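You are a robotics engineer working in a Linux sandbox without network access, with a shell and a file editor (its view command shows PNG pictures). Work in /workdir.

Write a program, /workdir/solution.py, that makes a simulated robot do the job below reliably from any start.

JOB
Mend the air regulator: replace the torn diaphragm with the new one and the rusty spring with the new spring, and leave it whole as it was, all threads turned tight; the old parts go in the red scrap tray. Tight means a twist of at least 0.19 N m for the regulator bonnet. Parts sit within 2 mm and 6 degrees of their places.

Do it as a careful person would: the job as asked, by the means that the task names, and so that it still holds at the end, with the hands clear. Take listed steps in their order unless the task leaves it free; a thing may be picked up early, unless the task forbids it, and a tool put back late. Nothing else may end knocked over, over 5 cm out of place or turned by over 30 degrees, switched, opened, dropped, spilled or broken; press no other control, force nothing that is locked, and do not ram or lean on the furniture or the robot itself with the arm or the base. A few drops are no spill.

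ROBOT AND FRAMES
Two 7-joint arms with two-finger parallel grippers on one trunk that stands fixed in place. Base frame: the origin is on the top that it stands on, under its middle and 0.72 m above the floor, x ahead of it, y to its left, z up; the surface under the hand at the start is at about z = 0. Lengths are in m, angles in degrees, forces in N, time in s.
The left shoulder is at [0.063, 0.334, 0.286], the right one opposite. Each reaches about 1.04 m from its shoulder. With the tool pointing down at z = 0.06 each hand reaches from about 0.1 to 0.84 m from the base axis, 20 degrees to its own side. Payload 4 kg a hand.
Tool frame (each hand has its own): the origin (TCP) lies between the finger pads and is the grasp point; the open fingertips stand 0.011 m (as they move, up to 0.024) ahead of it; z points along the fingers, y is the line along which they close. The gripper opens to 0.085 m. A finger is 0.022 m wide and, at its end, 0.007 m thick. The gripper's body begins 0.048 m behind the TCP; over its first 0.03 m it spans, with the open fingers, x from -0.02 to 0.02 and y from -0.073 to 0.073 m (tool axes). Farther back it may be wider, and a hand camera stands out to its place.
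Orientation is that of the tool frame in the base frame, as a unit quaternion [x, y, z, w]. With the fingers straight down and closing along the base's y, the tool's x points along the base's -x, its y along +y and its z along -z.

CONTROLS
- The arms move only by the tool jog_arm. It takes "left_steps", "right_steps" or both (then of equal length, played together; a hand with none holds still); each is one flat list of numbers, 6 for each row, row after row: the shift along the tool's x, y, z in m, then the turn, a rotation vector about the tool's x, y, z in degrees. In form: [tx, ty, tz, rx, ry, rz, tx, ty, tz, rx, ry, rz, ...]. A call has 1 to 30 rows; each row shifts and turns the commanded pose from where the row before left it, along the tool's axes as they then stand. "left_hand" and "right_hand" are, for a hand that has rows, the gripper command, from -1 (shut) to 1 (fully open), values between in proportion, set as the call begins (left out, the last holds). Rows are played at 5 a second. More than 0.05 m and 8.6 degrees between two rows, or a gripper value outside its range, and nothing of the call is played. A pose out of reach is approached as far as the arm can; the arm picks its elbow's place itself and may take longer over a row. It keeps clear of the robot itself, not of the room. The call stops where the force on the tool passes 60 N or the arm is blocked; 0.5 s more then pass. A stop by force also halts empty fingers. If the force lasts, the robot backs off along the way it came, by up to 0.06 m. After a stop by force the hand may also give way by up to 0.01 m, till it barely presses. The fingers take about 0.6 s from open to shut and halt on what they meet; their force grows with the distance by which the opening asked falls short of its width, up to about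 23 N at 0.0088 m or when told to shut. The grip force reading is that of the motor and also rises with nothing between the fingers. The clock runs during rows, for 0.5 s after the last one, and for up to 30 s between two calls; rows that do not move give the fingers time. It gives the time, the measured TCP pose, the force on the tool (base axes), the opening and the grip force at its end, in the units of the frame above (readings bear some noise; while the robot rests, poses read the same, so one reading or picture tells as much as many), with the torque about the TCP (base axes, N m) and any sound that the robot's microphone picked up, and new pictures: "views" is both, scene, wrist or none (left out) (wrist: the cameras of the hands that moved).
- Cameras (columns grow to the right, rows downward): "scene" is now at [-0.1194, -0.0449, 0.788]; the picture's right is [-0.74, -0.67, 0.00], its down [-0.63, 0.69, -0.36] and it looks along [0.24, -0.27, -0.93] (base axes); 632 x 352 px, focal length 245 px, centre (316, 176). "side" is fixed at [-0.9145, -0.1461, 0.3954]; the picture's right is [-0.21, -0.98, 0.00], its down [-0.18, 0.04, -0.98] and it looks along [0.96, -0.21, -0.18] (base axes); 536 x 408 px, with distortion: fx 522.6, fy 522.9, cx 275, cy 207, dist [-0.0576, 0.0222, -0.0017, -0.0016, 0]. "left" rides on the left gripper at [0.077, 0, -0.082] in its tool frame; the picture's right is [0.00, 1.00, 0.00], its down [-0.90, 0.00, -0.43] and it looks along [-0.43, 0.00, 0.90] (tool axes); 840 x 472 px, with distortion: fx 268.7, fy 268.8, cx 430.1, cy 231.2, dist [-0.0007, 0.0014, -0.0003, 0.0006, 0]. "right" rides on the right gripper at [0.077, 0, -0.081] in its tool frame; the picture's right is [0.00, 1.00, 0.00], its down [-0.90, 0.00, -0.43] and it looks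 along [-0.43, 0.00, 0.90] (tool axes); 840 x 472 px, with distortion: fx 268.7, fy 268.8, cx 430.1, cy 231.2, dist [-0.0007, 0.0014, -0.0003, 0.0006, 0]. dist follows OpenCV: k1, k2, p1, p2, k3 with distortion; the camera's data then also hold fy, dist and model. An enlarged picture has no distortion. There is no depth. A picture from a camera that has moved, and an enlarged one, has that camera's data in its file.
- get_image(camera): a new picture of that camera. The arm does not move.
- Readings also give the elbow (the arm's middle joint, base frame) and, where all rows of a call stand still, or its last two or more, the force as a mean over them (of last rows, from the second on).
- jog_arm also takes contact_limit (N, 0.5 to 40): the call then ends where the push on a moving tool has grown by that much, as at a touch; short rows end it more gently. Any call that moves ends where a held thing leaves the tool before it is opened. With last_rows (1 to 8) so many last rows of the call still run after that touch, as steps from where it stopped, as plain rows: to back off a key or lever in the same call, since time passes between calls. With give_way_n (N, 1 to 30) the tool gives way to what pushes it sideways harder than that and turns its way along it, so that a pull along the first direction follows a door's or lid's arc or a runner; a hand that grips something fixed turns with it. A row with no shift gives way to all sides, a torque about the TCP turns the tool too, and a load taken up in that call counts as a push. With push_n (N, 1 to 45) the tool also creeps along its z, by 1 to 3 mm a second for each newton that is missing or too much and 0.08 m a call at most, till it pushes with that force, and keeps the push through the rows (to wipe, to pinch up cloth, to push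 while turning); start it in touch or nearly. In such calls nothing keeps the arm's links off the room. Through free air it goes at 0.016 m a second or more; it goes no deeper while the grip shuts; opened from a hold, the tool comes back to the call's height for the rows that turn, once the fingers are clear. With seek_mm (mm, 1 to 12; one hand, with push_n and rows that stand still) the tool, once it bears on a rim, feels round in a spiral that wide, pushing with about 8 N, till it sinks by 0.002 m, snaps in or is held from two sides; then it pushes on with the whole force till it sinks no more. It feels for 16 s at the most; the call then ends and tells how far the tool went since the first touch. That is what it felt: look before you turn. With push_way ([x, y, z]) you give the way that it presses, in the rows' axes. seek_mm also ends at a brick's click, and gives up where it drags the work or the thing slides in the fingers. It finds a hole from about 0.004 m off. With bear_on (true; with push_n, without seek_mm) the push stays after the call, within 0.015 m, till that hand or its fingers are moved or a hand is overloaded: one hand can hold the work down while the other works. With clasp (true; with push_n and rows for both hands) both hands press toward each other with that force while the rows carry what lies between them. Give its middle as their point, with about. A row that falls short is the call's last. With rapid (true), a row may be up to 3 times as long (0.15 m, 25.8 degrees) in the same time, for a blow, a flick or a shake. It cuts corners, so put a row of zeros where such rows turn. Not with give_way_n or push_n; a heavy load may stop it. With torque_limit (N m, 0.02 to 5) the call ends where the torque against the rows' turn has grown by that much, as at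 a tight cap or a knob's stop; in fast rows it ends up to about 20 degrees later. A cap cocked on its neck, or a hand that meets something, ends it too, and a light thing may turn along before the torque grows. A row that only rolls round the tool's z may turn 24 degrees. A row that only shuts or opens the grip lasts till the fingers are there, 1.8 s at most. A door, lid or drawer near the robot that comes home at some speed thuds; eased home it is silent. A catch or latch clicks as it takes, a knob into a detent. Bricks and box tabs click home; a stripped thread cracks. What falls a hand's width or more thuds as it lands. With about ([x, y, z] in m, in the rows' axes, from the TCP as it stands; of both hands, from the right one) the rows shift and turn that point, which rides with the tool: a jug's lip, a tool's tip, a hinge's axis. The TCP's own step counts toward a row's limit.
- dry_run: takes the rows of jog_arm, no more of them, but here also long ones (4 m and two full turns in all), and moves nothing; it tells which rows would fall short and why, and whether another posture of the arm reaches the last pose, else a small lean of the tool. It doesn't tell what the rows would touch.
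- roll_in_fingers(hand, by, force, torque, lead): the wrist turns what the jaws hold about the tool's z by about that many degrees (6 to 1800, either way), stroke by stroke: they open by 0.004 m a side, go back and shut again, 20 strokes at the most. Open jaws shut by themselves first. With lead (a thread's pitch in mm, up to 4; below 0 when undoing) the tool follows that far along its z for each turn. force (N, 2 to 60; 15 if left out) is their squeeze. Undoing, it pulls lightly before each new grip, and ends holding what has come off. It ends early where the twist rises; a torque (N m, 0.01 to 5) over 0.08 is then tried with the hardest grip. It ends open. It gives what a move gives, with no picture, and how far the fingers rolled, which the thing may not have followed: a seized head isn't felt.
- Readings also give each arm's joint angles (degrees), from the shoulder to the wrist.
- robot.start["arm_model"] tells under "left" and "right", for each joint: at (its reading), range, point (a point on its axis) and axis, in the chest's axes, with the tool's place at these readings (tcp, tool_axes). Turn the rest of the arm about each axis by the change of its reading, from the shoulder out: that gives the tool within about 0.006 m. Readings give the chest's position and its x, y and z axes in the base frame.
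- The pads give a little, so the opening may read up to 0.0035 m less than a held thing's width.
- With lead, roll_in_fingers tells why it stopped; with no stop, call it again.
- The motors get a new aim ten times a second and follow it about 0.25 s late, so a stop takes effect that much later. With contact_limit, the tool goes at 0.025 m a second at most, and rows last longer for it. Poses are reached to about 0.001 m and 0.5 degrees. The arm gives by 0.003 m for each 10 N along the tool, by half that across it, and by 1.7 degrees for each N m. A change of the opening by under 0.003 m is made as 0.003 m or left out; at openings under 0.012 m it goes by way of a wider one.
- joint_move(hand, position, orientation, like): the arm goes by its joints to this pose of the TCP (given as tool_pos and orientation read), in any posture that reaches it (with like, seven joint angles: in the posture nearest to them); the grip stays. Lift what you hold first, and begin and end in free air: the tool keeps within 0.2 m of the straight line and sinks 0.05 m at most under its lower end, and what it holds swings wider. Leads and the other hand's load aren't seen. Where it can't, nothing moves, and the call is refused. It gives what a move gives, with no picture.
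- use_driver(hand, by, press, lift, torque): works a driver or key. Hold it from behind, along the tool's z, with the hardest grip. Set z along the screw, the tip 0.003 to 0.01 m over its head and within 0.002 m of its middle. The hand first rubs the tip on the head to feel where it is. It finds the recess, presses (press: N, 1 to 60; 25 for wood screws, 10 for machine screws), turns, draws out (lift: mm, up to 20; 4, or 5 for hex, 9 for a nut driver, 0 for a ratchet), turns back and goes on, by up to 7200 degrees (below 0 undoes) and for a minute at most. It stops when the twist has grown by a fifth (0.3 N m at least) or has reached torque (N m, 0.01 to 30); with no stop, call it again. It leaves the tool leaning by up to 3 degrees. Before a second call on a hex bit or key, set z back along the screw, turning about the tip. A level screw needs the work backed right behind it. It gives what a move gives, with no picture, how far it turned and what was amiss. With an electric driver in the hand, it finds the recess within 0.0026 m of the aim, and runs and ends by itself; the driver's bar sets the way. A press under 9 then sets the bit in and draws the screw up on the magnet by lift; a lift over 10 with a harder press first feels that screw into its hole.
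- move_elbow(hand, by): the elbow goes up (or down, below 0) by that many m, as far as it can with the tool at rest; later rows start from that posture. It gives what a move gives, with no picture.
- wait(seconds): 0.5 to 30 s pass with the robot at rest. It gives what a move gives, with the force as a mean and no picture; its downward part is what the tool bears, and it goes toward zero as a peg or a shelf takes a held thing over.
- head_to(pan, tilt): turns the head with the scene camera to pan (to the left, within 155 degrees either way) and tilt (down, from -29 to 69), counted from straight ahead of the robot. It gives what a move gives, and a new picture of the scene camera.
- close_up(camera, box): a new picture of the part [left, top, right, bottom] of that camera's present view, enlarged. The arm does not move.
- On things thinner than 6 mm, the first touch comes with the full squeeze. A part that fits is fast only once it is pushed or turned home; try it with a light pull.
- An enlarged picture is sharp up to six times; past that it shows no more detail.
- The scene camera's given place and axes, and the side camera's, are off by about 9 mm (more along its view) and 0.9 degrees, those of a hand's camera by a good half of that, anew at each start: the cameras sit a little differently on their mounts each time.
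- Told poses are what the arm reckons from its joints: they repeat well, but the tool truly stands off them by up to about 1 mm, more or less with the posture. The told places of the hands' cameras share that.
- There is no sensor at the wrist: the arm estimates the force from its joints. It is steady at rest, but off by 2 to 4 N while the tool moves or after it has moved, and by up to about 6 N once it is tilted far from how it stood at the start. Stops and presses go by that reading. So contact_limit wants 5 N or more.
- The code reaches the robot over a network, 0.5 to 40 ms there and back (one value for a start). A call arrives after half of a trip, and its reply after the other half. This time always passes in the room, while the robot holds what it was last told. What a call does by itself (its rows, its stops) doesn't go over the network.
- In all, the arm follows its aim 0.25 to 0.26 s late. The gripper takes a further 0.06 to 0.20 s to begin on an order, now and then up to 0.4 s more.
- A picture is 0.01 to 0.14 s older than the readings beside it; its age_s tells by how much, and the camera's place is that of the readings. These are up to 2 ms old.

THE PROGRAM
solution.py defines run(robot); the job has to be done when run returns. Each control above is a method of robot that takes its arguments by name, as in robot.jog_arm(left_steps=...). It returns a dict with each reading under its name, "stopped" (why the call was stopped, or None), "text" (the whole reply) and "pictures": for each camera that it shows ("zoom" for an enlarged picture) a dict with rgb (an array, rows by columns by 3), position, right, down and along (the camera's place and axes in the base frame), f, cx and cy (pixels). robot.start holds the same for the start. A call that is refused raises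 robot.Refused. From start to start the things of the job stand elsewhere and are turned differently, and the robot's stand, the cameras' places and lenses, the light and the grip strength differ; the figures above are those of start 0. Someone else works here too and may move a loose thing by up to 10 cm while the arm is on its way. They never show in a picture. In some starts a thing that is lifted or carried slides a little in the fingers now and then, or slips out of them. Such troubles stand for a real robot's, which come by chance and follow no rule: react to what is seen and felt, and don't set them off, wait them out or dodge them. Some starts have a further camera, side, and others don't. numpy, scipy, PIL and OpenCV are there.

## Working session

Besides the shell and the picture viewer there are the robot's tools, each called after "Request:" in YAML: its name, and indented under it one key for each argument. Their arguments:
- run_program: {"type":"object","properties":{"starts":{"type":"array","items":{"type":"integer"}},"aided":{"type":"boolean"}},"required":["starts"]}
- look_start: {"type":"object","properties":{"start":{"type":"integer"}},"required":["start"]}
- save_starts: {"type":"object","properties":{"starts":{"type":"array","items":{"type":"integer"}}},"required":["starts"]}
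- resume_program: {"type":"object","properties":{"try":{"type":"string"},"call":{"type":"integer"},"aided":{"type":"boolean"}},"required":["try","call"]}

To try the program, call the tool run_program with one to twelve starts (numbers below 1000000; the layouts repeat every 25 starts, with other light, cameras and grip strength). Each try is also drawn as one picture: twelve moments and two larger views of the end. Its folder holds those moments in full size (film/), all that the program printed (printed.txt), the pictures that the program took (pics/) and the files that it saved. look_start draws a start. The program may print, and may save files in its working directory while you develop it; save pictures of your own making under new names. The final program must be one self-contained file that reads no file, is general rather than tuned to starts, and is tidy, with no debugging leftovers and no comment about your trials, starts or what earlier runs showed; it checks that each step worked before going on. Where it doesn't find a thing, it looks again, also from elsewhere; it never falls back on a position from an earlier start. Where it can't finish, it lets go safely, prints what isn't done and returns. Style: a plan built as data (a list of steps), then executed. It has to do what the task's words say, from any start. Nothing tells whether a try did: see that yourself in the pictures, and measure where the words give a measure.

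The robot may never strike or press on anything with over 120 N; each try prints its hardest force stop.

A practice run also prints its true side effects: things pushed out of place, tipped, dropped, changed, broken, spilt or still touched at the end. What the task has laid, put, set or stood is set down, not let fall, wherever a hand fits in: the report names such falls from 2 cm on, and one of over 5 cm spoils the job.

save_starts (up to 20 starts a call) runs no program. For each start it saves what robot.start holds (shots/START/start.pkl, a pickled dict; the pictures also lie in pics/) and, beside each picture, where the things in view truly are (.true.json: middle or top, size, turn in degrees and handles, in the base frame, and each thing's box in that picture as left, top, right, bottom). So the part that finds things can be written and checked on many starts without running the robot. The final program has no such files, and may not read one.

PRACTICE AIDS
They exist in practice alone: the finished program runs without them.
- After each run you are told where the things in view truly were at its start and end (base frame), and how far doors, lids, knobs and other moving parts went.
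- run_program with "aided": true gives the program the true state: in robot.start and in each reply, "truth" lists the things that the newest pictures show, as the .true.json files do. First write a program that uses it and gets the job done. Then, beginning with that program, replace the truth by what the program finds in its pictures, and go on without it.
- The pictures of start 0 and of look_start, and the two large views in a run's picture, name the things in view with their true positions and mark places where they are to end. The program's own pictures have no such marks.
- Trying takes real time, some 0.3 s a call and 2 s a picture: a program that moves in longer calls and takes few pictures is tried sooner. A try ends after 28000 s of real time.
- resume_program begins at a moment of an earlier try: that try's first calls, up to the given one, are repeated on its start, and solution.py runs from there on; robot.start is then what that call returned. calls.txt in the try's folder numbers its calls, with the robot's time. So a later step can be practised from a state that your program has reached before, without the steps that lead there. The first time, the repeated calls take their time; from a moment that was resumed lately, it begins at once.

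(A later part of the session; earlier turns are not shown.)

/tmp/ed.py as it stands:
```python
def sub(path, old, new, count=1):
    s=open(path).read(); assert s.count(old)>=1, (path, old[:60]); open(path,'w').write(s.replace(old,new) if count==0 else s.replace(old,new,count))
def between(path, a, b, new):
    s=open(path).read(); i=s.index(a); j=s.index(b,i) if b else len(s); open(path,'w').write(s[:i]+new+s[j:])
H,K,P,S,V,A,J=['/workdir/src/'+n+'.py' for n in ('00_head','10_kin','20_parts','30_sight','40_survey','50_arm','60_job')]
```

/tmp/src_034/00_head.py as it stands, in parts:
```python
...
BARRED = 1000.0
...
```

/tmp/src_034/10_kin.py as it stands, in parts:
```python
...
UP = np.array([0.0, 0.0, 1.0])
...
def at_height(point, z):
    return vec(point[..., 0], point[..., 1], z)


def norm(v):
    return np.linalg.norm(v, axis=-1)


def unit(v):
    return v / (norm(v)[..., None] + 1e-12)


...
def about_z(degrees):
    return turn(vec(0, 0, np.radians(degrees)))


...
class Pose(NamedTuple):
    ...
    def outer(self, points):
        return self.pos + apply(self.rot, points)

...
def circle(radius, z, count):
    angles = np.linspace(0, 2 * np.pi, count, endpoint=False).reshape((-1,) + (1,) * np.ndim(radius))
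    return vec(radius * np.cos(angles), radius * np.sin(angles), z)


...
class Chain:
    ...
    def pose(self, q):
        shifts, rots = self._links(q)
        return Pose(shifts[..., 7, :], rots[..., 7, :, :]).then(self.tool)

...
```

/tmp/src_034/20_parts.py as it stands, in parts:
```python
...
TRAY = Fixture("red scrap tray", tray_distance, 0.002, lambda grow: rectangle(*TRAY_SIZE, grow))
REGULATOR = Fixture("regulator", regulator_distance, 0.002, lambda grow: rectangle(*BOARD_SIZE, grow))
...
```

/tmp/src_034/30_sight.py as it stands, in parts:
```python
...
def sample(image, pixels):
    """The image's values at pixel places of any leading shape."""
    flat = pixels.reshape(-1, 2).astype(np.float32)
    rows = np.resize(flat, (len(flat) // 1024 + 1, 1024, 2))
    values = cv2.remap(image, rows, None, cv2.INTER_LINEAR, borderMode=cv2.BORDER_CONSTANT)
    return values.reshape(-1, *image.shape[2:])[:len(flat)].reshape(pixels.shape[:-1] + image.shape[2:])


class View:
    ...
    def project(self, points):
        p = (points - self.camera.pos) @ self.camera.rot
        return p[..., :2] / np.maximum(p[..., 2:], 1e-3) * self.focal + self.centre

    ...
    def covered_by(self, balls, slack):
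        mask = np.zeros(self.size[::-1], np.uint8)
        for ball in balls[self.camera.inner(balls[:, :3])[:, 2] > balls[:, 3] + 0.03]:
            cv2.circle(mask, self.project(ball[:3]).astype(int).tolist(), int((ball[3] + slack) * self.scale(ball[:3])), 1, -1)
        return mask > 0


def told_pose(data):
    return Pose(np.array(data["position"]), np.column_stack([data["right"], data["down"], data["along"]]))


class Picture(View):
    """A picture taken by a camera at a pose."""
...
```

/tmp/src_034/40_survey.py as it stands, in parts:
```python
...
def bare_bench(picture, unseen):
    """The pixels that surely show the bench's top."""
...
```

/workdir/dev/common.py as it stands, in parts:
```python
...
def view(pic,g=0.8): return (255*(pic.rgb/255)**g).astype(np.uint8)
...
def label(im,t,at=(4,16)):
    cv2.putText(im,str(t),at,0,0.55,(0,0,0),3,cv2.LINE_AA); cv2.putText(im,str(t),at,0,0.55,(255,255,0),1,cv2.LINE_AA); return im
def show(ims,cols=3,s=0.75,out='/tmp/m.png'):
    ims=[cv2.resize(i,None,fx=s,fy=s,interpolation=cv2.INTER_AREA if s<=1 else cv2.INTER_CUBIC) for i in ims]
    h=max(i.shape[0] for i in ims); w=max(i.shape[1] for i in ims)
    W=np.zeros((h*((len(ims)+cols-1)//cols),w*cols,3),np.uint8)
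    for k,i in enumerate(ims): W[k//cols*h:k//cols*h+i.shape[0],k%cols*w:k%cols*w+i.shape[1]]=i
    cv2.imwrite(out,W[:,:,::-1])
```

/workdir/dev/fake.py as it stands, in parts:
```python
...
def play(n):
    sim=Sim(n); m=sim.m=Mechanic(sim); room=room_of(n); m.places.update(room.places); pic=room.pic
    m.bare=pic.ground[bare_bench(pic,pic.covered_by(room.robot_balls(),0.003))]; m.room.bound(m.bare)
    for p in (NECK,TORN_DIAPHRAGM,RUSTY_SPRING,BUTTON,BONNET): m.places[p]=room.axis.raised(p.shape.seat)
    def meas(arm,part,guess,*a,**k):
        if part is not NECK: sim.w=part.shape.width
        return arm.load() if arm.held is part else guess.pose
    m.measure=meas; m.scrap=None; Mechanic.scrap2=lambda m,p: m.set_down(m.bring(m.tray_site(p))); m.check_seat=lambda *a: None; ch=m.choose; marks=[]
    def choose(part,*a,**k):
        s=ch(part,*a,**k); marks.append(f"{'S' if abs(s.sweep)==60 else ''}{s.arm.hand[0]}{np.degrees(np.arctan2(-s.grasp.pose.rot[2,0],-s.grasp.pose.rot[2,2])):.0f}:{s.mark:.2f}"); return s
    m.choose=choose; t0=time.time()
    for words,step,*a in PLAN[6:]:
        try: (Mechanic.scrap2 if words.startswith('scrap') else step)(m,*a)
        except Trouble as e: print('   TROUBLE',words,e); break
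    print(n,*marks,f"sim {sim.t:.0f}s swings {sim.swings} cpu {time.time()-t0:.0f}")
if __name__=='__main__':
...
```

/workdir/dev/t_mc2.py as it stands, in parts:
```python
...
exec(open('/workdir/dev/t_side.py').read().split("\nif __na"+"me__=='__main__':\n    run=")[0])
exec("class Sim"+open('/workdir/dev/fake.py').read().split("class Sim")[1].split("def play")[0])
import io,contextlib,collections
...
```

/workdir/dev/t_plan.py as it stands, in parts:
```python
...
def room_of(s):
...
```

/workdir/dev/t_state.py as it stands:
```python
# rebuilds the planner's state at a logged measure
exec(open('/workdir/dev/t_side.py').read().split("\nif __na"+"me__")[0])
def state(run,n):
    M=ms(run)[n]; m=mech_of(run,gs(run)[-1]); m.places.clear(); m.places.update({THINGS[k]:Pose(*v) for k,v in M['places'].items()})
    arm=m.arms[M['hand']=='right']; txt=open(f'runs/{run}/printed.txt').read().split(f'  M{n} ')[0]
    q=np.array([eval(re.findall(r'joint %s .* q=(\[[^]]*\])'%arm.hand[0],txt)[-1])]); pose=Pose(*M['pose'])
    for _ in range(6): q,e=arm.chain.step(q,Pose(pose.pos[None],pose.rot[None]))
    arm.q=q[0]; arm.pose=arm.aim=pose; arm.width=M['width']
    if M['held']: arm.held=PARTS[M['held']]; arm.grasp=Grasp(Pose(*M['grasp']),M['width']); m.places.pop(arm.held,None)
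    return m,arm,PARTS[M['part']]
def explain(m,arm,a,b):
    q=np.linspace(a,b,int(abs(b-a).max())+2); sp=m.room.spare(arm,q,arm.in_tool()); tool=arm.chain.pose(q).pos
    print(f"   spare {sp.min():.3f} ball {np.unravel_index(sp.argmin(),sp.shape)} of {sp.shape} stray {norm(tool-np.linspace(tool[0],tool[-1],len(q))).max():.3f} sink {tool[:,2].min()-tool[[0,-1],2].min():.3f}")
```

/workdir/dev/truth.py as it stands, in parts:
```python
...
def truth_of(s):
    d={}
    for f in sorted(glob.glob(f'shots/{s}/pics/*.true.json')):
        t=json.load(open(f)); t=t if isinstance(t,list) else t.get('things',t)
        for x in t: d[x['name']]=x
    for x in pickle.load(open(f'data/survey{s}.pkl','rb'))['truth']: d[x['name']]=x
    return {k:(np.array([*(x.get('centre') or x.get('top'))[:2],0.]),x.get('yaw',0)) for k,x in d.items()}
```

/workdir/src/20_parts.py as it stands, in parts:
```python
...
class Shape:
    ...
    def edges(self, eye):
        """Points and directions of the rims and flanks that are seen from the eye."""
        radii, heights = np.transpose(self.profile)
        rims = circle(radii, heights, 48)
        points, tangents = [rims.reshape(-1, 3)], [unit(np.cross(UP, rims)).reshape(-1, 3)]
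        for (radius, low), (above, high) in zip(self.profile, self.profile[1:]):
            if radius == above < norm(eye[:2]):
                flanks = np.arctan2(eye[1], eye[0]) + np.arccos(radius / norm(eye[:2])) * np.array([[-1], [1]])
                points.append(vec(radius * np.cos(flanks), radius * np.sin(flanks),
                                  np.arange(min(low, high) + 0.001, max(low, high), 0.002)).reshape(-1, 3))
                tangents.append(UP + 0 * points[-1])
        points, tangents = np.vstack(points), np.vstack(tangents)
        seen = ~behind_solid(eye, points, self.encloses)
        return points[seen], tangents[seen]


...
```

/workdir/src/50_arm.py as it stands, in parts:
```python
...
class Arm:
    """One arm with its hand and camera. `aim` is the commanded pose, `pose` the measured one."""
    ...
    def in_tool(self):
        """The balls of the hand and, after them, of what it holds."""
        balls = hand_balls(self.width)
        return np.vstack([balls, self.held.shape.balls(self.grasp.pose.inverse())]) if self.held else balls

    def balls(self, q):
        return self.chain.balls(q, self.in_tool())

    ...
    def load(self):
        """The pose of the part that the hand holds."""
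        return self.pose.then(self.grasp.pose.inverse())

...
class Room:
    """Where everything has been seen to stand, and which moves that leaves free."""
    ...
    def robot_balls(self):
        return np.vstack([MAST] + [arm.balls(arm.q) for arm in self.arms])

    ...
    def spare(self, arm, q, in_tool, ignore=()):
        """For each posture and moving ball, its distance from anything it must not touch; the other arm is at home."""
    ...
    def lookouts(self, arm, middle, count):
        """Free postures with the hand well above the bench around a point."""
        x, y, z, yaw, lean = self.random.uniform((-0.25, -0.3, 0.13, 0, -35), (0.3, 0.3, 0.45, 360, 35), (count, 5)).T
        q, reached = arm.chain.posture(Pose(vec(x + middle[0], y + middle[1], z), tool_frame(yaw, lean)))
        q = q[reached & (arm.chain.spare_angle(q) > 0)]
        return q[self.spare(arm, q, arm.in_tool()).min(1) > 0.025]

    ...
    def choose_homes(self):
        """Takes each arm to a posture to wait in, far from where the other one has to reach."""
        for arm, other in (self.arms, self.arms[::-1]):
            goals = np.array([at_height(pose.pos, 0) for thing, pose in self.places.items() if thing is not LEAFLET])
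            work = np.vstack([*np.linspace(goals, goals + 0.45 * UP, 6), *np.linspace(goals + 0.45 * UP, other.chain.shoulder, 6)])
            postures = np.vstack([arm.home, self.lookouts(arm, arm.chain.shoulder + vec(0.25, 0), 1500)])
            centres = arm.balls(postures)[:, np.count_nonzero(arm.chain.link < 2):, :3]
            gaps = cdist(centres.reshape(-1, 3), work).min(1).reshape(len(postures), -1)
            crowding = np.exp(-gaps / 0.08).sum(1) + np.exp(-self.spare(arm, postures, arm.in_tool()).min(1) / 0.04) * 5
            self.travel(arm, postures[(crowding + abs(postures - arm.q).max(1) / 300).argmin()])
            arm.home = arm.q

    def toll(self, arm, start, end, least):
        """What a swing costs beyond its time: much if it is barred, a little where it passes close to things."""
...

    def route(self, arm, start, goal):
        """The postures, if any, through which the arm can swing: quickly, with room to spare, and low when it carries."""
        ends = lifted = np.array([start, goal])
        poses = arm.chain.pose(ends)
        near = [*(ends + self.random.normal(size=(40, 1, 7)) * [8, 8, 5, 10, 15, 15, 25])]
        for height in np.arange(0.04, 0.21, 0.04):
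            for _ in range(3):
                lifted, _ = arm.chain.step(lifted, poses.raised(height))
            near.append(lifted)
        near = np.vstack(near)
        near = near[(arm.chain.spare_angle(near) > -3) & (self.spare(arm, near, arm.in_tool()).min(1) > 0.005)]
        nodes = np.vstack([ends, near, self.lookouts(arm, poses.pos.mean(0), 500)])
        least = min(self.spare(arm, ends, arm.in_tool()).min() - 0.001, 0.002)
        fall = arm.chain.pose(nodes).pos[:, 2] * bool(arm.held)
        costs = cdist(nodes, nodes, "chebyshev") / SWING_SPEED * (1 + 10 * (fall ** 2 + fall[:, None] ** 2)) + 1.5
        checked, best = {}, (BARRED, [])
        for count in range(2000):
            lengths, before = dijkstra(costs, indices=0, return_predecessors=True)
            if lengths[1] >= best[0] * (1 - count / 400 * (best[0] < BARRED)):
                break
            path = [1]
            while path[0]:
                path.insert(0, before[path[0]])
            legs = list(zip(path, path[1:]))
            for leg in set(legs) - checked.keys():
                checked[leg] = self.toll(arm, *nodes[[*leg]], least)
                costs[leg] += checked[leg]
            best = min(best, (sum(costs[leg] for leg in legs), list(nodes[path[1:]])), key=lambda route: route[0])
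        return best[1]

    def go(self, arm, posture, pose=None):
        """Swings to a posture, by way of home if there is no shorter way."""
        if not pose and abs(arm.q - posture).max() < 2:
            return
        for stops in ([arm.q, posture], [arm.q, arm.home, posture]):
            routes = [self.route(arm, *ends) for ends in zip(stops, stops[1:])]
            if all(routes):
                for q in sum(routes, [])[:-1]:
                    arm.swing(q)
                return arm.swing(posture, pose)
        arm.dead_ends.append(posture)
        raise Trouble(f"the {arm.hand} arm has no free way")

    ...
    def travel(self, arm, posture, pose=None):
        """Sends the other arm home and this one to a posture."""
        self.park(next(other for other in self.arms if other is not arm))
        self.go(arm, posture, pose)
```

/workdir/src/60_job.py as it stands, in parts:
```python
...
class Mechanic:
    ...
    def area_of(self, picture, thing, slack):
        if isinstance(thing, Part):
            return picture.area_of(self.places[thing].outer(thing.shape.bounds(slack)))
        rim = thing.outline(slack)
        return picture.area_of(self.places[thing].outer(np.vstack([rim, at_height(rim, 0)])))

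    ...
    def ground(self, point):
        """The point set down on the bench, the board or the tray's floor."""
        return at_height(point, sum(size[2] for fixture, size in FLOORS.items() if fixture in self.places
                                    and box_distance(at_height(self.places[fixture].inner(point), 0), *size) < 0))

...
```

```bash
cat /tmp/bash_jobs.1000/e1ba08dc0bb6/stdout /tmp/bash_jobs.1000/e1ba08dc0bb6/stderr
```

```text
diaphragm 98
   old    good  49 [0.2  0.46 0.54] xy [0.54 1.82] | bad 49 [0.2  0.19 0.18 0.17 0.17 0.16 0.15]
   order  good  50 [0.2  0.46 0.54] xy [0.55 1.95] | bad 48 [0.21 0.2  0.18 0.18 0.18 0.17 0.17]
   prop   good  50 [0.2  0.44 0.52] xy [0.57 1.94] | bad 48 [0.2  0.19 0.19 0.18 0.17 0.17 0.16]
diaphragm HELD 42
   old    good  42 [0.52 0.53 0.58] xy [0.58 0.98] | bad 0 []
   order  good  42 [0.52 0.53 0.58] xy [0.58 0.97] | bad 0 []
   prop   good  42 [0.51 0.53 0.57] xy [0.59 0.97] | bad 0 []
diaphragm multi 5
   old    good   4 [0.44 0.44 0.47] xy [1.15 1.7 ] | bad 1 [0.16]
   order  good   4 [0.44 0.44 0.47] xy [1.15 1.7 ] | bad 1 [0.14]
   prop   good   4 [0.43 0.43 0.46] xy [1.15 1.69] | bad 1 [0.14]
regulator bonnet 74
   old    good  74 [0.41 0.46 0.51] xy [0.59 1.71] | bad 0 []
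   order  good  74 [0.41 0.46 0.51] xy [0.59 1.71] | bad 0 []
   prop   good  74 [0.42 0.45 0.5 ] xy [0.59 1.76] | bad 0 []
regulator bonnet HELD 43
   old    good  43 [0.39 0.39 0.46] xy [0.76 1.5 ] | bad 0 []
   order  good  43 [0.39 0.39 0.46] xy [0.76 1.49] | bad 0 []
   prop   good  43 [0.39 0.4  0.47] xy [0.77 1.48] | bad 0 []
regulator bonnet multi 1
   old    good   1 [0.37 0.37 0.37] xy [1.11 1.11] | bad 0 []
   order  good   1 [0.37 0.37 0.37] xy [1.11 1.11] | bad 0 []
   prop   good   1 [0.36 0.36 0.36] xy [1.21 1.21] | bad 0 []
regulator's neck 56
   old    good  56 [0.25 0.31 0.51] xy [0.66 2.23] | bad 0 []
   order  good  56 [0.38 0.44 0.5 ] xy [0.62 1.44] | bad 0 []
   prop   good  56 [0.38 0.44 0.5 ] xy [0.62 1.44] | bad 0 []
spring button 201
   old    good 191 [0.25 0.31 0.42] xy [0.67 1.54] | bad 10 [0.35 0.27 0.26 0.24 0.19 0.15 0.12]
   order  good 192 [0.25 0.31 0.42] xy [0.67 1.54] | bad 9 [0.35 0.27 0.25 0.24 0.19 0.15 0.12]
   prop   good 191 [0.31 0.37 0.5 ] xy [0.67 1.49] | bad 10 [0.43 0.34 0.3  0.28 0.2  0.19 0.17]
spring button HELD 234
   old    good 228 [0.18 0.32 0.47] xy [0.89 1.82] | bad 6 [0.3  0.22 0.21 0.21 0.18 0.16]
   order  good 230 [0.23 0.32 0.47] xy [0.9  1.84] | bad 4 [0.3  0.26 0.22 0.2 ]
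   prop   good 230 [0.28 0.37 0.51] xy [0.91 1.86] | bad 4 [0.32 0.32 0.23 0.21]
spring button multi 74
   old    good  28 [0.23 0.25 0.36] xy [0.83 2.22] | bad 46 [0.45 0.32 0.32 0.25 0.24 0.23 0.23]
   order  good  30 [0.23 0.25 0.36] xy [0.84 2.19] | bad 44 [0.32 0.32 0.25 0.23 0.22 0.22 0.2 ]
   prop   good  30 [0.28 0.32 0.42] xy [0.84 2.2 ] | bad 44 [0.28 0.26 0.2  0.2  0.17 0.16 0.15]

real	13m44.805s
user	25m32.882s
sys	1m3.235s
```

```bash
cd /workdir && python - <<'E'
exec(open('/tmp/ed.py').read())
sub(P,'''        radii, heights = np.transpose(self.profile)
        rims = circle(radii, heights, 48)
        points, tangents = [rims.reshape(-1, 3)], [unit(np.cross(UP, rims)).reshape(-1, 3)]
''','''        points = [circle(radius, z, min(int(radius * 4400), 48)) for radius, z in self.profile]
        tangents = [unit(np.cross(UP, rim)) for rim in points]
''')
E
sed -n '/CHOOSE regulator bonnet/,/M5 /p' runs/035_start43/printed.txt | grep -E "joint|^  M" | head -12 | sed 's/F=.*q=/q=/; s/truth.*//' | cut -c1-170; sed -n '/Done: screw the bonnet tight/,$p' runs/035_start43/printed.txt | grep joint | sed 's/F=.*q=/q=/'; grep -n "def mech_of" -A14 dev/t_side.py
```

```text
  #32 90.2 joint l n1 {} p=[0.1867 0.2727 0.3921] yaw=-57.9 tilt=-14.4 q=[-4.4, -32.1, 0.7, 113.1, -12.6, 92.5, 61.7]
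  #33 92.0 joint l n1 {} p=[0.0344 0.1716 0.3792] yaw=-34.0 tilt=1.7 q=[-8.1, -29.0, 0.9, 129.2, -31.9, 111.6, 40.1]
  #34 96.2 joint l n1 {} p=[0.2766 0.0824 0.1408] yaw=-142.5 tilt=-2.7 q=[43.9, 17.3, -2.7, 121.8, -2.8, 41.2, 98.1]
  #35 99.2 joint l n1 {} p=[ 0.0764 -0.1845  0.1874] yaw=180.0 tilt=19.9 q=[97.7, 35.8, -3.2, 82.5, 23.4, 67.3, 69.3]
  M4 regulator bonnet sup=0.50 ok  pos=[ 0.0806 -0.1848  0.057 ] tilt=0.0 moved=[ 1.  -0.3 -0. ] err=[ 0.6  0.2 -0. ] 
  M5 regulator bonnet HELD sup=0.39 ok {0: 0.39, 1: 0.35} pos=[ 0.0797 -0.1842  0.134 ] tilt=0.2 moved=[-0.1  0.1 -0.5] err=[-0.2  0.9  1. ] 
  #271 517.8 joint l n1 {} p=[ 0.224  -0.065   0.2113] yaw=-17.3 tilt=6.4 q=[64.1, 24.3, 0.2, 94.2, -5.2, 65.8, -44.2]
  #272 522.3 joint l n1 {} p=[ 0.1812 -0.4231  0.1312] yaw=50.0 tilt=20.2 q=[74.1, 66.3, 0.0, 29.8, -17.4, 73.0, -120.5]
  M40 regulator bonnet sup=0.48 ok  pos=[ 0.1794 -0.4258  0.0002] tilt=0.0 moved=[-0.  -0.1  0.1] err=[0.4 0.2 0.2] 
  M41 regulator bonnet HELD sup=0.41 ok {0: 0.41, 1: 0.36} pos=[ 0.1797 -0.4255  0.0721] tilt=0.5 moved=[ 0.2  0.2 -0.3] err=[0.5 0.3 0.1] 
  #282 543.7 joint l n1 {} p=[ 0.2965 -0.0151  0.1714] yaw=-89.7 tilt=17.1 q=[59.7, 33.6, -2.6, 89.1, 9.7, 72.9, 23.6]
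  #283 547.1 joint l n1 {} p=[ 0.077  -0.1842  0.192 ] yaw=170.2 tilt=20.5 q=[98.5, 33.3, -2.6, 86.5, 24.8, 62.8, 77.2]
  #371 718.8 joint l n1 {} p=[ 0.2281 -0.0952  0.182 ] yaw=69.6 tilt=13.4 q=[61.1, 22.1, -0.6, 105.7, -14.2, 44.2, -121.8]
  #372 729.2 joint l n1 {} p=[0.1091 0.1807 0.3481] yaw=-69.0 tilt=-17.6 q=[-15.1, -31.2, -11.8, 123.5, -28.1, 98.9, 70.3]
  #373 730.6 joint l n1 {} p=[0.1869 0.2719 0.3916] yaw=-58.1 tilt=-14.7 q=[-3.2, -32.0, 1.3, 113.2, -12.6, 92.3, 61.1]
12:def mech_of(run,g):
13-    n=int(run.split('start')[1]); m=Mechanic(Fake(n)); m.places.update({THINGS[k]:Pose(*v) for k,v in g['places'].items()})
14-    b=vec(g['bench'][:,0],g['bench'][:,1]); m.room.bound(b); p=grid(np.arange(-.6,.7,.003),np.arange(-.8,.8,.003),[0]); m.bare=p[depth_inside(m.room.bench,p)>0]
15-    txt=open(f'runs/{run}/printed.txt').read().split('Done: choose where')[0]
16-    for a in m.arms:
17-        q=re.findall(r'joint %s .* q=(\[[^]]*\])'%a.hand[0],txt)
18-        if q: a.q=a.home=np.array(eval(q[-1]))
19-    return m
20-if __name__=='__main__':
21-    run=sys.argv[1]; m=mech_of(run,gs(run)[-1]); M=ms(run)[int(sys.argv[2])]; part=PARTS[M['part']]; m.places[part]=Pose(*M['found'])
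22-    place=part.shape.settled(m.places[part]); rest=part.shape.rest_of(place); site=Site(part,[place],{part},yaws=(0,) if rest%180 else ALL_ROUND); on=m.free_site(part)
23-    print(place.pos,heading(place),rest)
24-    for arm in m.arms:
25-        for g in part.shape.side_grasps(rest):
26-            s=m.room.station(arm,g,site); R=place.then(g.pose).rot; o=m.room.station(arm,g,on)
```

```bash
cd /workdir && cat > /tmp/t2.py <<'E'
exec(open('/workdir/dev/t_state.py').read())
m,arm,part=state('035_start43',4); a=arm.home; b=arm.q; R=m.room
print(a,b,R.spare(arm,np.array([a,b]),arm.in_tool()).min(1), m.arms[1].home)
lo=R.lookouts(arm,arm.chain.pose(np.array([a,b])).pos.mean(0),500); print(len(lo))
import collections
def why(s,e):
    q=np.linspace(s,e,int(abs(e-s)[:6].max()+abs(e-s)[6]/4)+2); sp=R.spare(arm,q,arm.in_tool()); tool=arm.chain.pose(q).pos
    return ('hit%d'%np.unravel_index(sp.argmin(),sp.shape)[1] if sp.min()<.002 else 'stray' if norm(tool-np.linspace(tool[0],tool[-1],len(q))).max()>.15 else 'sink' if tool[:,2].min()<tool[[0,-1],2].min()-.035 else 'ok')
print(collections.Counter(why(a,q) for q in lo)); print(collections.Counter(why(q,b) for q in lo)); print(why(a,b))
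for i in range(8):
    t=time.time(); r=R.route(arm,a,b); print(len(r),round(time.time()-t,1))
E
OMP_NUM_THREADS=1 python /tmp/t2.py
```

```text
[ -4.4 -32.1   0.8 113.1 -12.6  92.5  61.7] [97.7445 35.7623 -3.214  82.6627 23.42   67.1117 69.2103] [0.0304 0.015 ] [ -70.4   14.6    3.7  127.     2.7   43.2 -151.8]
188
Counter({'hit9': 133, 'ok': 37, 'stray': 7, 'hit17': 5, 'hit25': 3, 'hit29': 2, 'hit35': 1})
Counter({'ok': 147, 'hit25': 27, 'hit29': 4, 'hit35': 3, 'hit15': 2, 'hit36': 1, 'hit14': 1, 'hit32': 1, 'hit33': 1, 'hit31': 1})
hit9
2 1.8
2 1.0
2 1.6
3 1.8
3 1.9
2 1.8
3 1.9
2 1.9
```

```bash
cd /workdir && head -8 runs/035_start43/printed.txt | sed 's/F=.*//' | cut -c1-150; python - <<'E'
import pickle
s=pickle.load(open('shots/18/start.pkl','rb')); print({k:s[k] for k in s if 'joint' in k or 'tool_pos' in k})
E
sed -n 1,11p dev/t_side.py; grep -E "joint" runs/035_start43/printed.txt | head -9 | sed 's/F=.*q=/q=/'; grep -m1 "^END regulator leaflet" runs/035_start43/printed.txt
```

```text
  #1 0.9 jog_a l n1 {'left_hand': 0.176} p=[ 0.3694 -0.073   0.3602] yaw=-179.9 tilt=0.0 
  #4 3.5 jog_a r n1 {'right_hand': 0.176} p=[ 0.4064 -0.533   0.3442] yaw=180.0 tilt=-0.0 
Done: calibrate the hand cameras.
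  #7 6.2 head_ r n1 {'pan': 0, 'tilt': 69} p=[ 0.4064 -0.533   0.3442] yaw=180.0 tilt=-0.0 
Done: map the bench.
  #8 10.0 joint r n1 {} p=[ 0.2921 -0.3773  0.4413] yaw=-65.8 tilt=-34.1 
  #9 13.5 joint r n1 {} p=[ 0.058  -0.1789  0.2887] yaw=-64.8 tilt=-0.5 
  GLANCE right from [ 0.0947 -0.251   0.3731]
{'left_tool_pos': [0.5425, -0.035, 0.3261], 'left_joint angles': [34.0, 44.9, -9.8, 36.2, 7.0, 99.2, 140.1], 'right_tool_pos': [0.4345, -0.4523, 0.3953], 'right_joint angles': [26.2, 15.1, 60.7, 79.6, -13.1, 92.7, -147.2]}
# planning for fallen parts in the state of a logged glance
exec(open('/workdir/dev/mv.py').read().split("\nif __na"+"me__")[0])
THINGS={t.name:t for t in (*PARTS.values(),TRAY,REGULATOR,LEAFLET)}
def gs(run):
    out=[]
    with open(f'runs/{run}/glances.pkl','rb') as f:
        while True:
            try: out.append(pickle.load(f))
            except EOFError: return out
class Fake:
    def __init__(s,n): s.start=pickle.load(open(f'shots/{n%25}/start.pkl','rb'))
  #8 10.0 joint r n1 {} p=[ 0.2921 -0.3773  0.4413] yaw=-65.8 tilt=-34.1 q=[32.8, -16.3, -0.9, 104.8, 33.5, 96.6, -97.0]
  #9 13.5 joint r n1 {} p=[ 0.058  -0.1789  0.2887] yaw=-64.8 tilt=-0.5 q=[84.5, -20.9, -3.7, 125.7, -1.2, 75.6, -152.5]
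  #12 19.8 joint r n1 {} p=[ 0.1065 -0.0729  0.2934] yaw=-7.9 tilt=22.4 q=[62.3, 0.3, 6.7, 113.5, -20.4, 77.4, -57.1]
  #13 27.9 joint r n1 {} p=[ 0.0635 -0.0017  0.2552] yaw=132.5 tilt=-28.4 q=[64.8, -2.0, 0.3, 126.7, -35.4, 49.9, 89.9]
  #15 34.3 joint r n1 {} p=[ 0.154  -0.2567  0.3357] yaw=34.2 tilt=10.8 q=[34.6, -18.6, -0.9, 116.8, -0.7, 92.5, -1.1]
  #16 41.9 joint r n1 {} p=[ 0.4073 -0.533   0.3444] yaw=-179.8 tilt=0.1 q=[-0.3, 13.6, 39.4, 86.6, -8.7, 82.7, -139.8]
  #17 44.3 joint l n1 {} p=[ 0.1165 -0.1804  0.304 ] yaw=162.2 tilt=-4.5 q=[79.9, 30.2, -2.2, 66.6, -3.0, 85.1, 116.3]
  #23 55.6 joint l n1 {} p=[0.1986 0.1496 0.1317] yaw=-122.6 tilt=-10.5 q=[38.8, 6.7, 1.0, 141.6, -20.1, 32.2, 102.0]
  #24 60.0 joint l n1 {} p=[0.1552 0.225  0.4348] yaw=-70.5 tilt=-15.8 q=[-7.7, -29.3, -4.9, 104.8, -20.2, 105.3, 67.8]
END regulator leaflet [-0.233, -0.16, 0.133] z[0.0, 0.265] yaw91.0 tilt0 @701
```

Request:
save_starts:
  starts: [43]

```text
shots/43: start.pkl, pics/000_scene.true.json, pics/000_right.true.json, pics/000_left.true.json, pics/000_side.true.json
```

```bash
cd /workdir && sed -i "s|s.start=pickle.load(open(f'shots/{n%25}/start.pkl','rb'))|s.start=pickle.load(open(f'shots/{n if os.path.exists(f\"shots/{n}\") else n%25}/start.pkl','rb'))|" dev/t_side.py && cat >> /tmp/t2.py <<'E'
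print(R.walls.points[R.walls.vertices].round(2).tolist()); print(R.bench.points[R.bench.vertices].round(2).tolist())
print(arm.balls(a)[arm.chain.link.tolist().count(0)+2+8:][:2])
E
OMP_NUM_THREADS=1 python /tmp/t2.py
```

```text
[ -4.4 -32.1   0.8 113.1 -12.6  92.5  61.7] [97.7391 35.7298 -3.2153 82.6775 23.4175 67.1185 69.2149] [0.0263 0.015 ] [ -70.4   14.6    3.7  127.     2.7   43.2 -151.8]
132
Counter({'hit9': 91, 'hit25': 13, 'hit17': 12, 'hit35': 8, 'hit27': 4, 'hit32': 3, 'hit29': 1})
Counter({'ok': 105, 'hit25': 18, 'hit35': 3, 'hit15': 2, 'hit29': 1, 'hit36': 1, 'hit14': 1, 'hit33': 1})
hit9
3 1.7
0 7.8
4 6.3
3 1.5
3 1.5
3 2.6
3 1.2
3 2.3
[[-0.3, 0.42], [-0.3, -0.79], [-0.3, -0.79], [-0.28, -0.79], [0.06, -0.79], [0.18, -0.79], [0.45, -0.64], [0.49, -0.58], [0.51, -0.53], [0.47, -0.07], [0.28, 0.41], [0.27, 0.41], [0.08, 0.43], [-0.29, 0.42]]
[[-0.3, 0.42], [-0.3, -0.79], [-0.3, -0.79], [-0.28, -0.79], [0.06, -0.79], [0.18, -0.79], [0.18, -0.79], [0.28, -0.53], [0.28, -0.48], [0.29, 0.11], [0.29, 0.25], [0.28, 0.41], [0.27, 0.41], [0.2, 0.42], [0.0, 0.42], [-0.29, 0.42]]
[[-0.1551  0.2978  0.6463  0.052 ]
 [-0.1687  0.3391  0.6399  0.052 ]]
```

```bash
cd /workdir && cat > /tmp/t3.py <<'E'
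exec(open('/workdir/dev/t_state.py').read())
import inspect,textwrap
src=open('src/50_arm.py').read(); body=textwrap.dedent(src[src.index("    def route(self"):src.index("    def go(self")])
V={'old':body,
 'three':body.replace("self.lookouts(arm, poses.pos.mean(0), 500)","*(self.lookouts(arm, middle, 200) for middle in np.linspace(*poses.pos, 3))"),
 'blend':body.replace("        near.append(lifted)\n","        near.append(lifted)\n    blends = start + (goal - start) * np.clip(self.random.uniform(-0.3, 1.3, (200, 7)), 0, 1)\n    near.append(blends[arm.chain.pose(blends).rot[:, 2, 2] < -0.7])\n")}
m,arm,part=state('035_start43',4); a=arm.home; b=arm.q; R=m.room
for k,s in V.items():
    exec(s); out=[]
    for i in range(10):
        t=time.time(); r=route(R,arm,*[a,b][::1-2*(i%2)]); out.append(f"{len(r)}/{time.time()-t:.1f}")
    print(k,*out)
E
OMP_NUM_THREADS=1 python /tmp/t3.py
```

```text
old 4/7.5 0/8.0 3/2.6 0/7.2 0/7.2 0/7.1 4/5.9 3/1.9 3/1.2 4/5.2
three 0/7.5 3/1.4 0/9.5 0/9.6 2/1.7 4/2.9 3/1.3 3/4.1 3/2.9 3/1.5
blend 3/3.4 3/1.8 3/2.3 3/1.9 3/3.3 0/9.8 3/1.6 0/9.6 3/3.6 0/10.2
```

```bash
cd /workdir && python - <<'E'
s=open('/tmp/t3.py').read()
s=s.replace("m,arm,part=state","""D=lambda b,d: b.replace("            costs[leg] += checked[leg]\\n",f"            costs[leg] += checked[leg]\\n            if checked[leg] == BARRED and min(leg) > 1:\\n                costs[leg[0]] += {d}\\n                costs[:, leg[1]] += {d}\\n")
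V={'old.2':D(V['old'],.2),'old1':D(V['old'],1),'three.5':D(V['three'],.5),'blend.5':D(V['blend'],.5)}
m,arm,part=state""").replace("range(10)","range(16)")
open('/tmp/t3.py','w').write(s)
E
OMP_NUM_THREADS=1 python /tmp/t3.py
```

```text
old.2 4/8.2 0/7.5 3/3.4 0/8.6 0/8.4 0/8.6 3/5.8 3/1.8 3/1.5 3/4.3 0/8.2 0/8.2 3/2.8 3/4.6 3/2.0 3/1.4
old1 3/5.3 0/8.2 0/8.5 0/8.7 3/2.9 3/1.6 3/5.7 3/2.5 3/2.9 3/3.1 3/1.6 2/1.5 3/1.4 0/9.3 0/8.5 3/1.4
three.5 0/8.2 0/8.3 3/3.1 3/3.2 3/3.1 0/6.1 0/6.7 3/4.3 3/1.2 0/6.6 3/4.6 3/1.1 3/3.1 0/6.8 3/3.4 3/1.3
blend.5 3/3.7 3/1.6 0/6.9 3/1.4 0/7.2 3/1.5 3/1.5 3/1.5 3/1.4 3/2.2 0/7.6 3/1.9 3/1.7 3/2.1 3/5.5 3/3.1
```

```bash
cd /workdir && python - <<'E'
exec(open('/tmp/ed.py').read())
sub(A,'''            self.travel(arm, postures[(crowding + abs(postures - arm.q).max(1) / 300).argmin()])
''','''            ranked = postures[(crowding + abs(postures - arm.q).max(1) / 300).argsort()]
            self.travel(arm, next((q for q in ranked if self.toll(arm, arm.home, q, 0.002) < BARRED), arm.home))
''')
sub(A,'''"""Takes each arm to a posture to wait in, far from where the other one has to reach."""''','''"""Takes each arm to a posture to wait in, easy to get to and far from where the other one has to reach."""''')
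E
sed -n 1,25p dev/t_plan.py
```

```text
exec(open('/workdir/dev/common.py').read())
class Fake:
    def __init__(s,n): s.start=pickle.load(open(f'shots/{n}/start.pkl','rb'))
def room_of(s):
    d=survey_data(s); T=truth_of(s); r=Fake(s); arms=[Arm(r,h) for h in ('left','right')]; room=Room(arms)
    pic=Picture(d['head'],told_pose(d['head'])); robot=pic.covered_by(room.robot_balls(),0.003); bare=bare_bench(pic,robot)
    room.bound(pic.ground[bare]); P=lambda n:Pose(T[n][0],about_z(T[n][1]))
    room.places={TRAY:P('scrap'),REGULATOR:P('regulator bonnet'),NEW_DIAPHRAGM:P('new diaphragm'),NEW_SPRING:P('new spring')}
    unseen=robot|~pic.area_of(pic.ground[bare])|pic.area_of(P('scrap').outer(TRAY.outline(.02)))|pic.area_of(P('regulator bonnet').outer(np.vstack([REGULATOR.outline(.02),UP*.13])))
    room.axis=Pose(room.places[REGULATOR].pos)
    room.places[REGULATOR]=room.places[REGULATOR].spun(180).then(Pose(vec(0,0.006)))
    room.pic=pic
    room.places[LEAFLET]=find_leaflet(pic,unseen)
    return room
if __name__=='__main__':
  TILTS=(-30,-15,0,15,30,40)
  for s in map(int,sys.argv[1:]) if len(sys.argv)>1 else range(25):
    t0=time.time(); room=room_of(s); R=room.axis; out=[]
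    for arm in room.arms:
        arm.width=0.05
        out.append(f"{arm.hand[0]}: screw "+' '.join(f"{max(room.station(arm,BONNET.shape,[R.raised(.057)],BONNET.shape.grasp(t),sweep=STROKE).mark,0):.2f}" for t in (-30,-20,-10,0,10,20,30)))
    print(s,*out)
    for name,shape,a,b,ign in (('tornD',DIAPHRAGM,[R.raised(.063)],[Pose(room.places[TRAY].outer(vec(0,y,.004))) for y in (-.03,.03)],()),('newD',DIAPHRAGM,[R.raised(.063)],[room.places[NEW_DIAPHRAGM]],(NEW_DIAPHRAGM,)),('newS',SPRING,[R.raised(.067)],[room.places[NEW_SPRING]],(NEW_SPRING,))):
        o=sorted(((min(room.station(arm,shape,x,shape.grasp(t),ign).mark for x in (a,b))*np.exp(-abs(t)/60),arm.hand[0],t) for arm in room.arms for t in TILTS),reverse=True)
        print('     ',name,*(f"{h}{t}:{m:.2f}" for m,h,t in o[:3]),end='')
```

Request:
save_starts:
  starts: [1000,1001,1002,1003,1004,1005,1006,1007,1008,1009,1010,1011,1012,1013,1014,1015,1016,1017,1018,1019]

```text
shots/1000: start.pkl, pics/000_scene.true.json, pics/000_right.true.json, pics/000_left.true.json, pics/000_side.true.json
shots/1001: start.pkl, pics/000_scene.true.json, pics/000_right.true.json, pics/000_left.true.json, pics/000_side.true.json
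shots/1002: start.pkl, pics/000_scene.true.json, pics/000_right.true.json, pics/000_left.true.json, pics/000_side.true.json
shots/1003: start.pkl, pics/000_scene.true.json, pics/000_right.true.json, pics/000_left.true.json, pics/000_side.true.json
shots/1004: start.pkl, pics/000_scene.true.json, pics/000_right.true.json, pics/000_left.true.json, pics/000_side.true.json
shots/1005: start.pkl, pics/000_scene.true.json, pics/000_right.true.json, pics/000_left.true.json, pics/000_side.true.json
shots/1006: start.pkl, pics/000_scene.true.json, pics/000_right.true.json, pics/000_left.true.json, pics/000_side.true.json
shots/1007: start.pkl, pics/000_scene.true.json, pics/000_right.true.json, pics/000_left.true.json, pics/000_side.true.json
shots/1008: start.pkl, pics/000_scene.true.json, pics/000_right.true.json, pics/000_left.true.json, pics/000_side.true.json
shots/1009: start.pkl, pics/000_scene.true.json, pics/000_right.true.json, pics/000_left.true.json, pics/000_side.true.json
shots/1010: start.pkl, pics/000_scene.true.json, pics/000_right.true.json, pics/000_left.true.json, pics/000_side.true.json
shots/1011: start.pkl, pics/000_scene.true.json, pics/000_right.true.json, pics/000_left.true.json, pics/000_side.true.json
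shots/1012: start.pkl, pics/000_scene.true.json, pics/000_right.true.json, pics/000_left.true.json, pics/000_side.true.json
shots/1013: start.pkl, pics/000_scene.true.json, pics/000_right.true.json, pics/000_left.true.json, pics/000_side.true.json
shots/1014: start.pkl, pics/000_scene.true.json, pics/000_right.true.json, pics/000_left.true.json, pics/000_side.true.json
shots/1015: start.pkl, pics/000_scene.true.json, pics/000_right.true.json, pics/000_left.true.json, pics/000_side.true.json
shots/1016: start.pkl, pics/000_scene.true.json, pics/000_right.true.json, pics/000_left.true.json, pics/000_side.true.json
shots/1017: start.pkl, pics/000_scene.true.json, pics/000_right.true.json, pics/000_left.true.json, pics/000_side.true.json
shots/1018: start.pkl, pics/000_scene.true.json, pics/000_right.true.json, pics/000_left.true.json, pics/000_side.true.json
shots/1019: start.pkl, pics/000_scene.true.json, pics/000_right.true.json, pics/000_left.true.json, pics/000_side.true.json
```

Request:
save_starts:
  starts: [1020,1021,1022,1023,1024,1025,1026,1027,1028,1029,1030,1031,1032,1033,1034,1035,1036,1037,1038,1039]

```text
shots/1020: start.pkl, pics/000_scene.true.json, pics/000_right.true.json, pics/000_left.true.json, pics/000_side.true.json
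shots/1021: start.pkl, pics/000_scene.true.json, pics/000_right.true.json, pics/000_left.true.json, pics/000_side.true.json
shots/1022: start.pkl, pics/000_scene.true.json, pics/000_right.true.json, pics/000_left.true.json, pics/000_side.true.json
shots/1023: start.pkl, pics/000_scene.true.json, pics/000_right.true.json, pics/000_left.true.json, pics/000_side.true.json
shots/1024: start.pkl, pics/000_scene.true.json, pics/000_right.true.json, pics/000_left.true.json, pics/000_side.true.json
shots/1025: start.pkl, pics/000_scene.true.json, pics/000_right.true.json, pics/000_left.true.json, pics/000_side.true.json
shots/1026: start.pkl, pics/000_scene.true.json, pics/000_right.true.json, pics/000_left.true.json, pics/000_side.true.json
shots/1027: start.pkl, pics/000_scene.true.json, pics/000_right.true.json, pics/000_left.true.json, pics/000_side.true.json
shots/1028: start.pkl, pics/000_scene.true.json, pics/000_right.true.json, pics/000_left.true.json, pics/000_side.true.json
shots/1029: start.pkl, pics/000_scene.true.json, pics/000_right.true.json, pics/000_left.true.json, pics/000_side.true.json
shots/1030: start.pkl, pics/000_scene.true.json, pics/000_right.true.json, pics/000_left.true.json, pics/000_side.true.json
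shots/1031: start.pkl, pics/000_scene.true.json, pics/000_right.true.json, pics/000_left.true.json, pics/000_side.true.json
shots/1032: start.pkl, pics/000_scene.true.json, pics/000_right.true.json, pics/000_left.true.json, pics/000_side.true.json
shots/1033: start.pkl, pics/000_scene.true.json, pics/000_right.true.json, pics/000_left.true.json, pics/000_side.true.json
shots/1034: start.pkl, pics/000_scene.true.json, pics/000_right.true.json, pics/000_left.true.json, pics/000_side.true.json
shots/1035: start.pkl, pics/000_scene.true.json, pics/000_right.true.json, pics/000_left.true.json, pics/000_side.true.json
shots/1036: start.pkl, pics/000_scene.true.json, pics/000_right.true.json, pics/000_left.true.json, pics/000_side.true.json
shots/1037: start.pkl, pics/000_scene.true.json, pics/000_right.true.json, pics/000_left.true.json, pics/000_side.true.json
shots/1038: start.pkl, pics/000_scene.true.json, pics/000_right.true.json, pics/000_left.true.json, pics/000_side.true.json
shots/1039: start.pkl, pics/000_scene.true.json, pics/000_right.true.json, pics/000_left.true.json, pics/000_side.true.json
```

Request:
save_starts:
  starts: [1040,1041,1042,1043,1044,1045,1046,1047,1048,1049,1067,1092,1117,1142,1167,1060,1074,1073,1063,1050]

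```text
shots/1040: start.pkl, pics/000_scene.true.json, pics/000_right.true.json, pics/000_left.true.json, pics/000_side.true.json
shots/1041: start.pkl, pics/000_scene.true.json, pics/000_right.true.json, pics/000_left.true.json, pics/000_side.true.json
shots/1042: start.pkl, pics/000_scene.true.json, pics/000_right.true.json, pics/000_left.true.json, pics/000_side.true.json
shots/1043: start.pkl, pics/000_scene.true.json, pics/000_right.true.json, pics/000_left.true.json, pics/000_side.true.json
shots/1044: start.pkl, pics/000_scene.true.json, pics/000_right.true.json, pics/000_left.true.json, pics/000_side.true.json
shots/1045: start.pkl, pics/000_scene.true.json, pics/000_right.true.json, pics/000_left.true.json, pics/000_side.true.json
shots/1046: start.pkl, pics/000_scene.true.json, pics/000_right.true.json, pics/000_left.true.json, pics/000_side.true.json
shots/1047: start.pkl, pics/000_scene.true.json, pics/000_right.true.json, pics/000_left.true.json, pics/000_side.true.json
shots/1048: start.pkl, pics/000_scene.true.json, pics/000_right.true.json, pics/000_left.true.json, pics/000_side.true.json
shots/1049: start.pkl, pics/000_scene.true.json, pics/000_right.true.json, pics/000_left.true.json, pics/000_side.true.json
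shots/1067: start.pkl, pics/000_scene.true.json, pics/000_right.true.json, pics/000_left.true.json, pics/000_side.true.json
shots/1092: start.pkl, pics/000_scene.true.json, pics/000_right.true.json, pics/000_left.true.json, pics/000_side.true.json
shots/1117: start.pkl, pics/000_scene.true.json, pics/000_right.true.json, pics/000_left.true.json, pics/000_side.true.json
shots/1142: start.pkl, pics/000_scene.true.json, pics/000_right.true.json, pics/000_left.true.json, pics/000_side.true.json
shots/1167: start.pkl, pics/000_scene.true.json, pics/000_right.true.json, pics/000_left.true.json, pics/000_side.true.json
shots/1060: start.pkl, pics/000_scene.true.json, pics/000_right.true.json, pics/000_left.true.json, pics/000_side.true.json
shots/1074: start.pkl, pics/000_scene.true.json, pics/000_right.true.json, pics/000_left.true.json, pics/000_side.true.json
shots/1073: start.pkl, pics/000_scene.true.json, pics/000_right.true.json, pics/000_left.true.json, pics/000_side.true.json
shots/1063: start.pkl, pics/000_scene.true.json, pics/000_right.true.json, pics/000_left.true.json, pics/000_side.true.json
shots/1050: start.pkl, pics/000_scene.true.json, pics/000_right.true.json, pics/000_left.true.json, pics/000_side.true.json
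```

```bash
cd /workdir && python - <<'E'
exec(open('/tmp/ed.py').read())
sub('dev/fake.py',"room=room_of(n);","room=room_of(n%25);")
sub('dev/fake.py',"    m.choose=choose; t0=time.time()\n","    m.choose=choose; t0=time.time(); rt=m.room.route; fails=[]\n    def route(*a):\n        r=rt(*a); fails.append(not r); return r\n    m.room.route=route\n")
sub('dev/fake.py','''    print(n,*marks,f"sim''','''    print(n,*(marks if len(sys.argv)<8 else [min(marks,key=lambda s:s[-4:],default='')]),f"noroute {sum(fails)} sim''')
E
L=$(ls shots | grep -E '^1[0-9]{3}$' | tr '\n' ' '); set -- $L; A="${@:1:30} 43"; B="${@:31}"
(OMP_NUM_THREADS=1 OPENBLAS_NUM_THREADS=1 python dev/fake.py $A > /tmp/f1.txt 2>&1 & OMP_NUM_THREADS=1 OPENBLAS_NUM_THREADS=1 python dev/fake.py $B > /tmp/f2.txt 2>&1; wait); cat /tmp/f1.txt /tmp/f2.txt | sed 's/noroute 0 //; s/swings/sw/; s/ cpu.*//' | paste - - - 
```

```text
1000 l20:0.44 sim 477s sw 40	1001 r10:0.79 sim 456s sw 34	1002 l30:0.45 sim 442s sw 36
1003 r-0:0.84 sim 398s sw 26	1004 r10:0.79 sim 454s sw 33	1005 l30:0.45 sim 459s sw 42
1006 l20:0.53 sim 432s sw 36	1007 r30:0.93 sim 404s sw 27	1008 r20:0.89 sim 431s sw 33
1009 l10:0.63 sim 428s sw 32	1010 l40:0.55 sim 431s sw 30	1011 l-0:0.89 sim 411s sw 31
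1012 r20:0.66 sim 431s sw 34	1013 l30:0.46 sim 500s sw 44	1014 l20:0.54 sim 424s sw 33
1015 l20:0.47 sim 424s sw 30	1016 l30:0.86 sim 451s sw 37	1017 l-0:0.27 sim 470s sw 44
1018 r30:0.67 sim 461s sw 36	1019 r10:0.79 sim 442s sw 37	1020 r20:0.75 sim 471s sw 32
1021 r30:0.84 sim 415s sw 32	1022 r-0:0.84 sim 446s sw 37	1023 l20:0.46 sim 440s sw 34
1024 l40:0.54 sim 428s sw 27	1025 r30:0.47 sim 489s sw 42	1026 r10:0.79 sim 460s sw 33
1027 l40:0.54 sim 444s sw 33	1028 r-0:0.84 sim 401s sw 28	1029 r10:0.79 sim 429s sw 33
43 r30:0.69 sim 457s sw 39	1030 l20:0.54 sim 426s sw 33	1031 l20:0.54 sim 430s sw 36
1032 l30:0.87 sim 426s sw 34	1033 r10:0.79 sim 429s sw 32	1034 l10:0.63 sim 433s sw 32
1035 l20:0.46 sim 421s sw 30	1036 l-0:0.86 sim 413s sw 31	1037 r20:0.66 sim 449s sw 32
1038 l30:0.46 sim 499s sw 45	1039 l20:0.54 sim 424s sw 33	1040 l20:0.54 sim 419s sw 30
1041 l30:0.86 sim 457s sw 37	1042 l-0:0.26 sim 461s sw 43	1043 r30:0.66 sim 459s sw 41
1044 r10:0.79 sim 440s sw 37	1045 r20:0.75 sim 465s sw 33	1046 r30:0.80 sim 439s sw 35
1047 l-0:0.85 sim 454s sw 36	1048 l20:0.46 sim 439s sw 34	1049 l40:0.54 sim 428s sw 30
1050 l20:0.44 sim 476s sw 38	1060 l20:0.43 sim 442s sw 32	1063 l30:0.46 sim 500s sw 45
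1067 l-0:0.27 sim 448s sw 36	1073 l20:0.40 sim 447s sw 34	1074 l20:0.36 sim 423s sw 28
1092 l-0:0.26 sim 454s sw 37	1117 l-0:0.28 sim 457s sw 37	1142 r40:0.14 sim 463s sw 37
1167 l-0:0.26 sim 456s sw 35		
```

```bash
cd /workdir && cat dev/truth.py; cat > /tmp/t4.py <<'E'
exec(open('/workdir/dev/common.py').read())
from multiprocessing import Pool
class Fake:
    def __init__(s,n): s.start=pickle.load(open(f'shots/{n}/start.pkl','rb'))
def one(n):
    r=Fake(n); room=Room([Arm(r,h) for h in ('left','right')]); d=r.start['pictures']['scene']; pic=Picture(d,told_pose(d)); T=truth_of(n%25)
    un=pic.covered_by(room.robot_balls(),.003); b=bare_bench(pic,un); bare=pic.ground[b]; un|=~pic.area_of(bare)
    out=f"{n} bare {b.sum()} "
    for f,fix,name in ((find_tray,TRAY,'scrap'),(find_board,REGULATOR,'regulator bonnet')):
        p=f(pic,un); P=Pose(T[name][0],about_z(T[name][1])); o=P.outer(fix.outline(-.02)); vis=(sample((~un).astype(np.float32),pic.project(o))).mean()
        e=norm((p.pos-T[name][0])[:2])*1000 if p else -1
        out+=f"{name[:5]} vis {vis:.1f} err {e:.0f}{' !!' if (e>30 or e<0) and vis>.5 or e>30 else ''} "
        if p: un|=pic.area_of(p.outer(np.vstack([fix.outline(.01),at_height(fix.outline(.01),0)])))
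    im=view(pic).copy(); im[b&(np.indices(b.shape).sum(0)%4==0)]=(0,255,0)
    return out,label(im,n)
N=sorted(int(x) for x in os.listdir('shots') if int(x)>=1000)
with Pool(2) as P: R=P.map(one,N)
print('\n'.join(o for o,_ in R if '!!' in o)); print(min(int(o.split()[2]) for o,_ in R))
show([i for _,i in R],8,0.36)
E
OMP_NUM_THREADS=1 OPENBLAS_NUM_THREADS=1 python /tmp/t4.py
```

```text
import json,glob,pickle,numpy as np
def truth_of(s):
    d={}
    for f in sorted(glob.glob(f'shots/{s}/pics/*.true.json')):
        t=json.load(open(f)); t=t if isinstance(t,list) else t.get('things',t)
        for x in t: d[x['name']]=x
    for x in pickle.load(open(f'data/survey{s}.pkl','rb'))['truth']: d[x['name']]=x
    return {k:(np.array([*(x.get('centre') or x.get('top'))[:2],0.]),x.get('yaw',0)) for k,x in d.items()}
1004 bare 38393 scrap vis 1.0 err 22 regul vis 0.7 err 32 !! 
1016 bare 39931 scrap vis 0.3 err -1 regul vis 1.0 err 264 !! 
1026 bare 37791 scrap vis 1.0 err 24 regul vis 0.8 err 32 !! 
1042 bare 27472 scrap vis 0.6 err -1 !! regul vis 1.0 err 9 
1050 bare 32397 scrap vis 0.4 err 36 !! regul vis 1.0 err 16 
1117 bare 30761 scrap vis 0.7 err -1 !! regul vis 1.0 err 5 
18796
```

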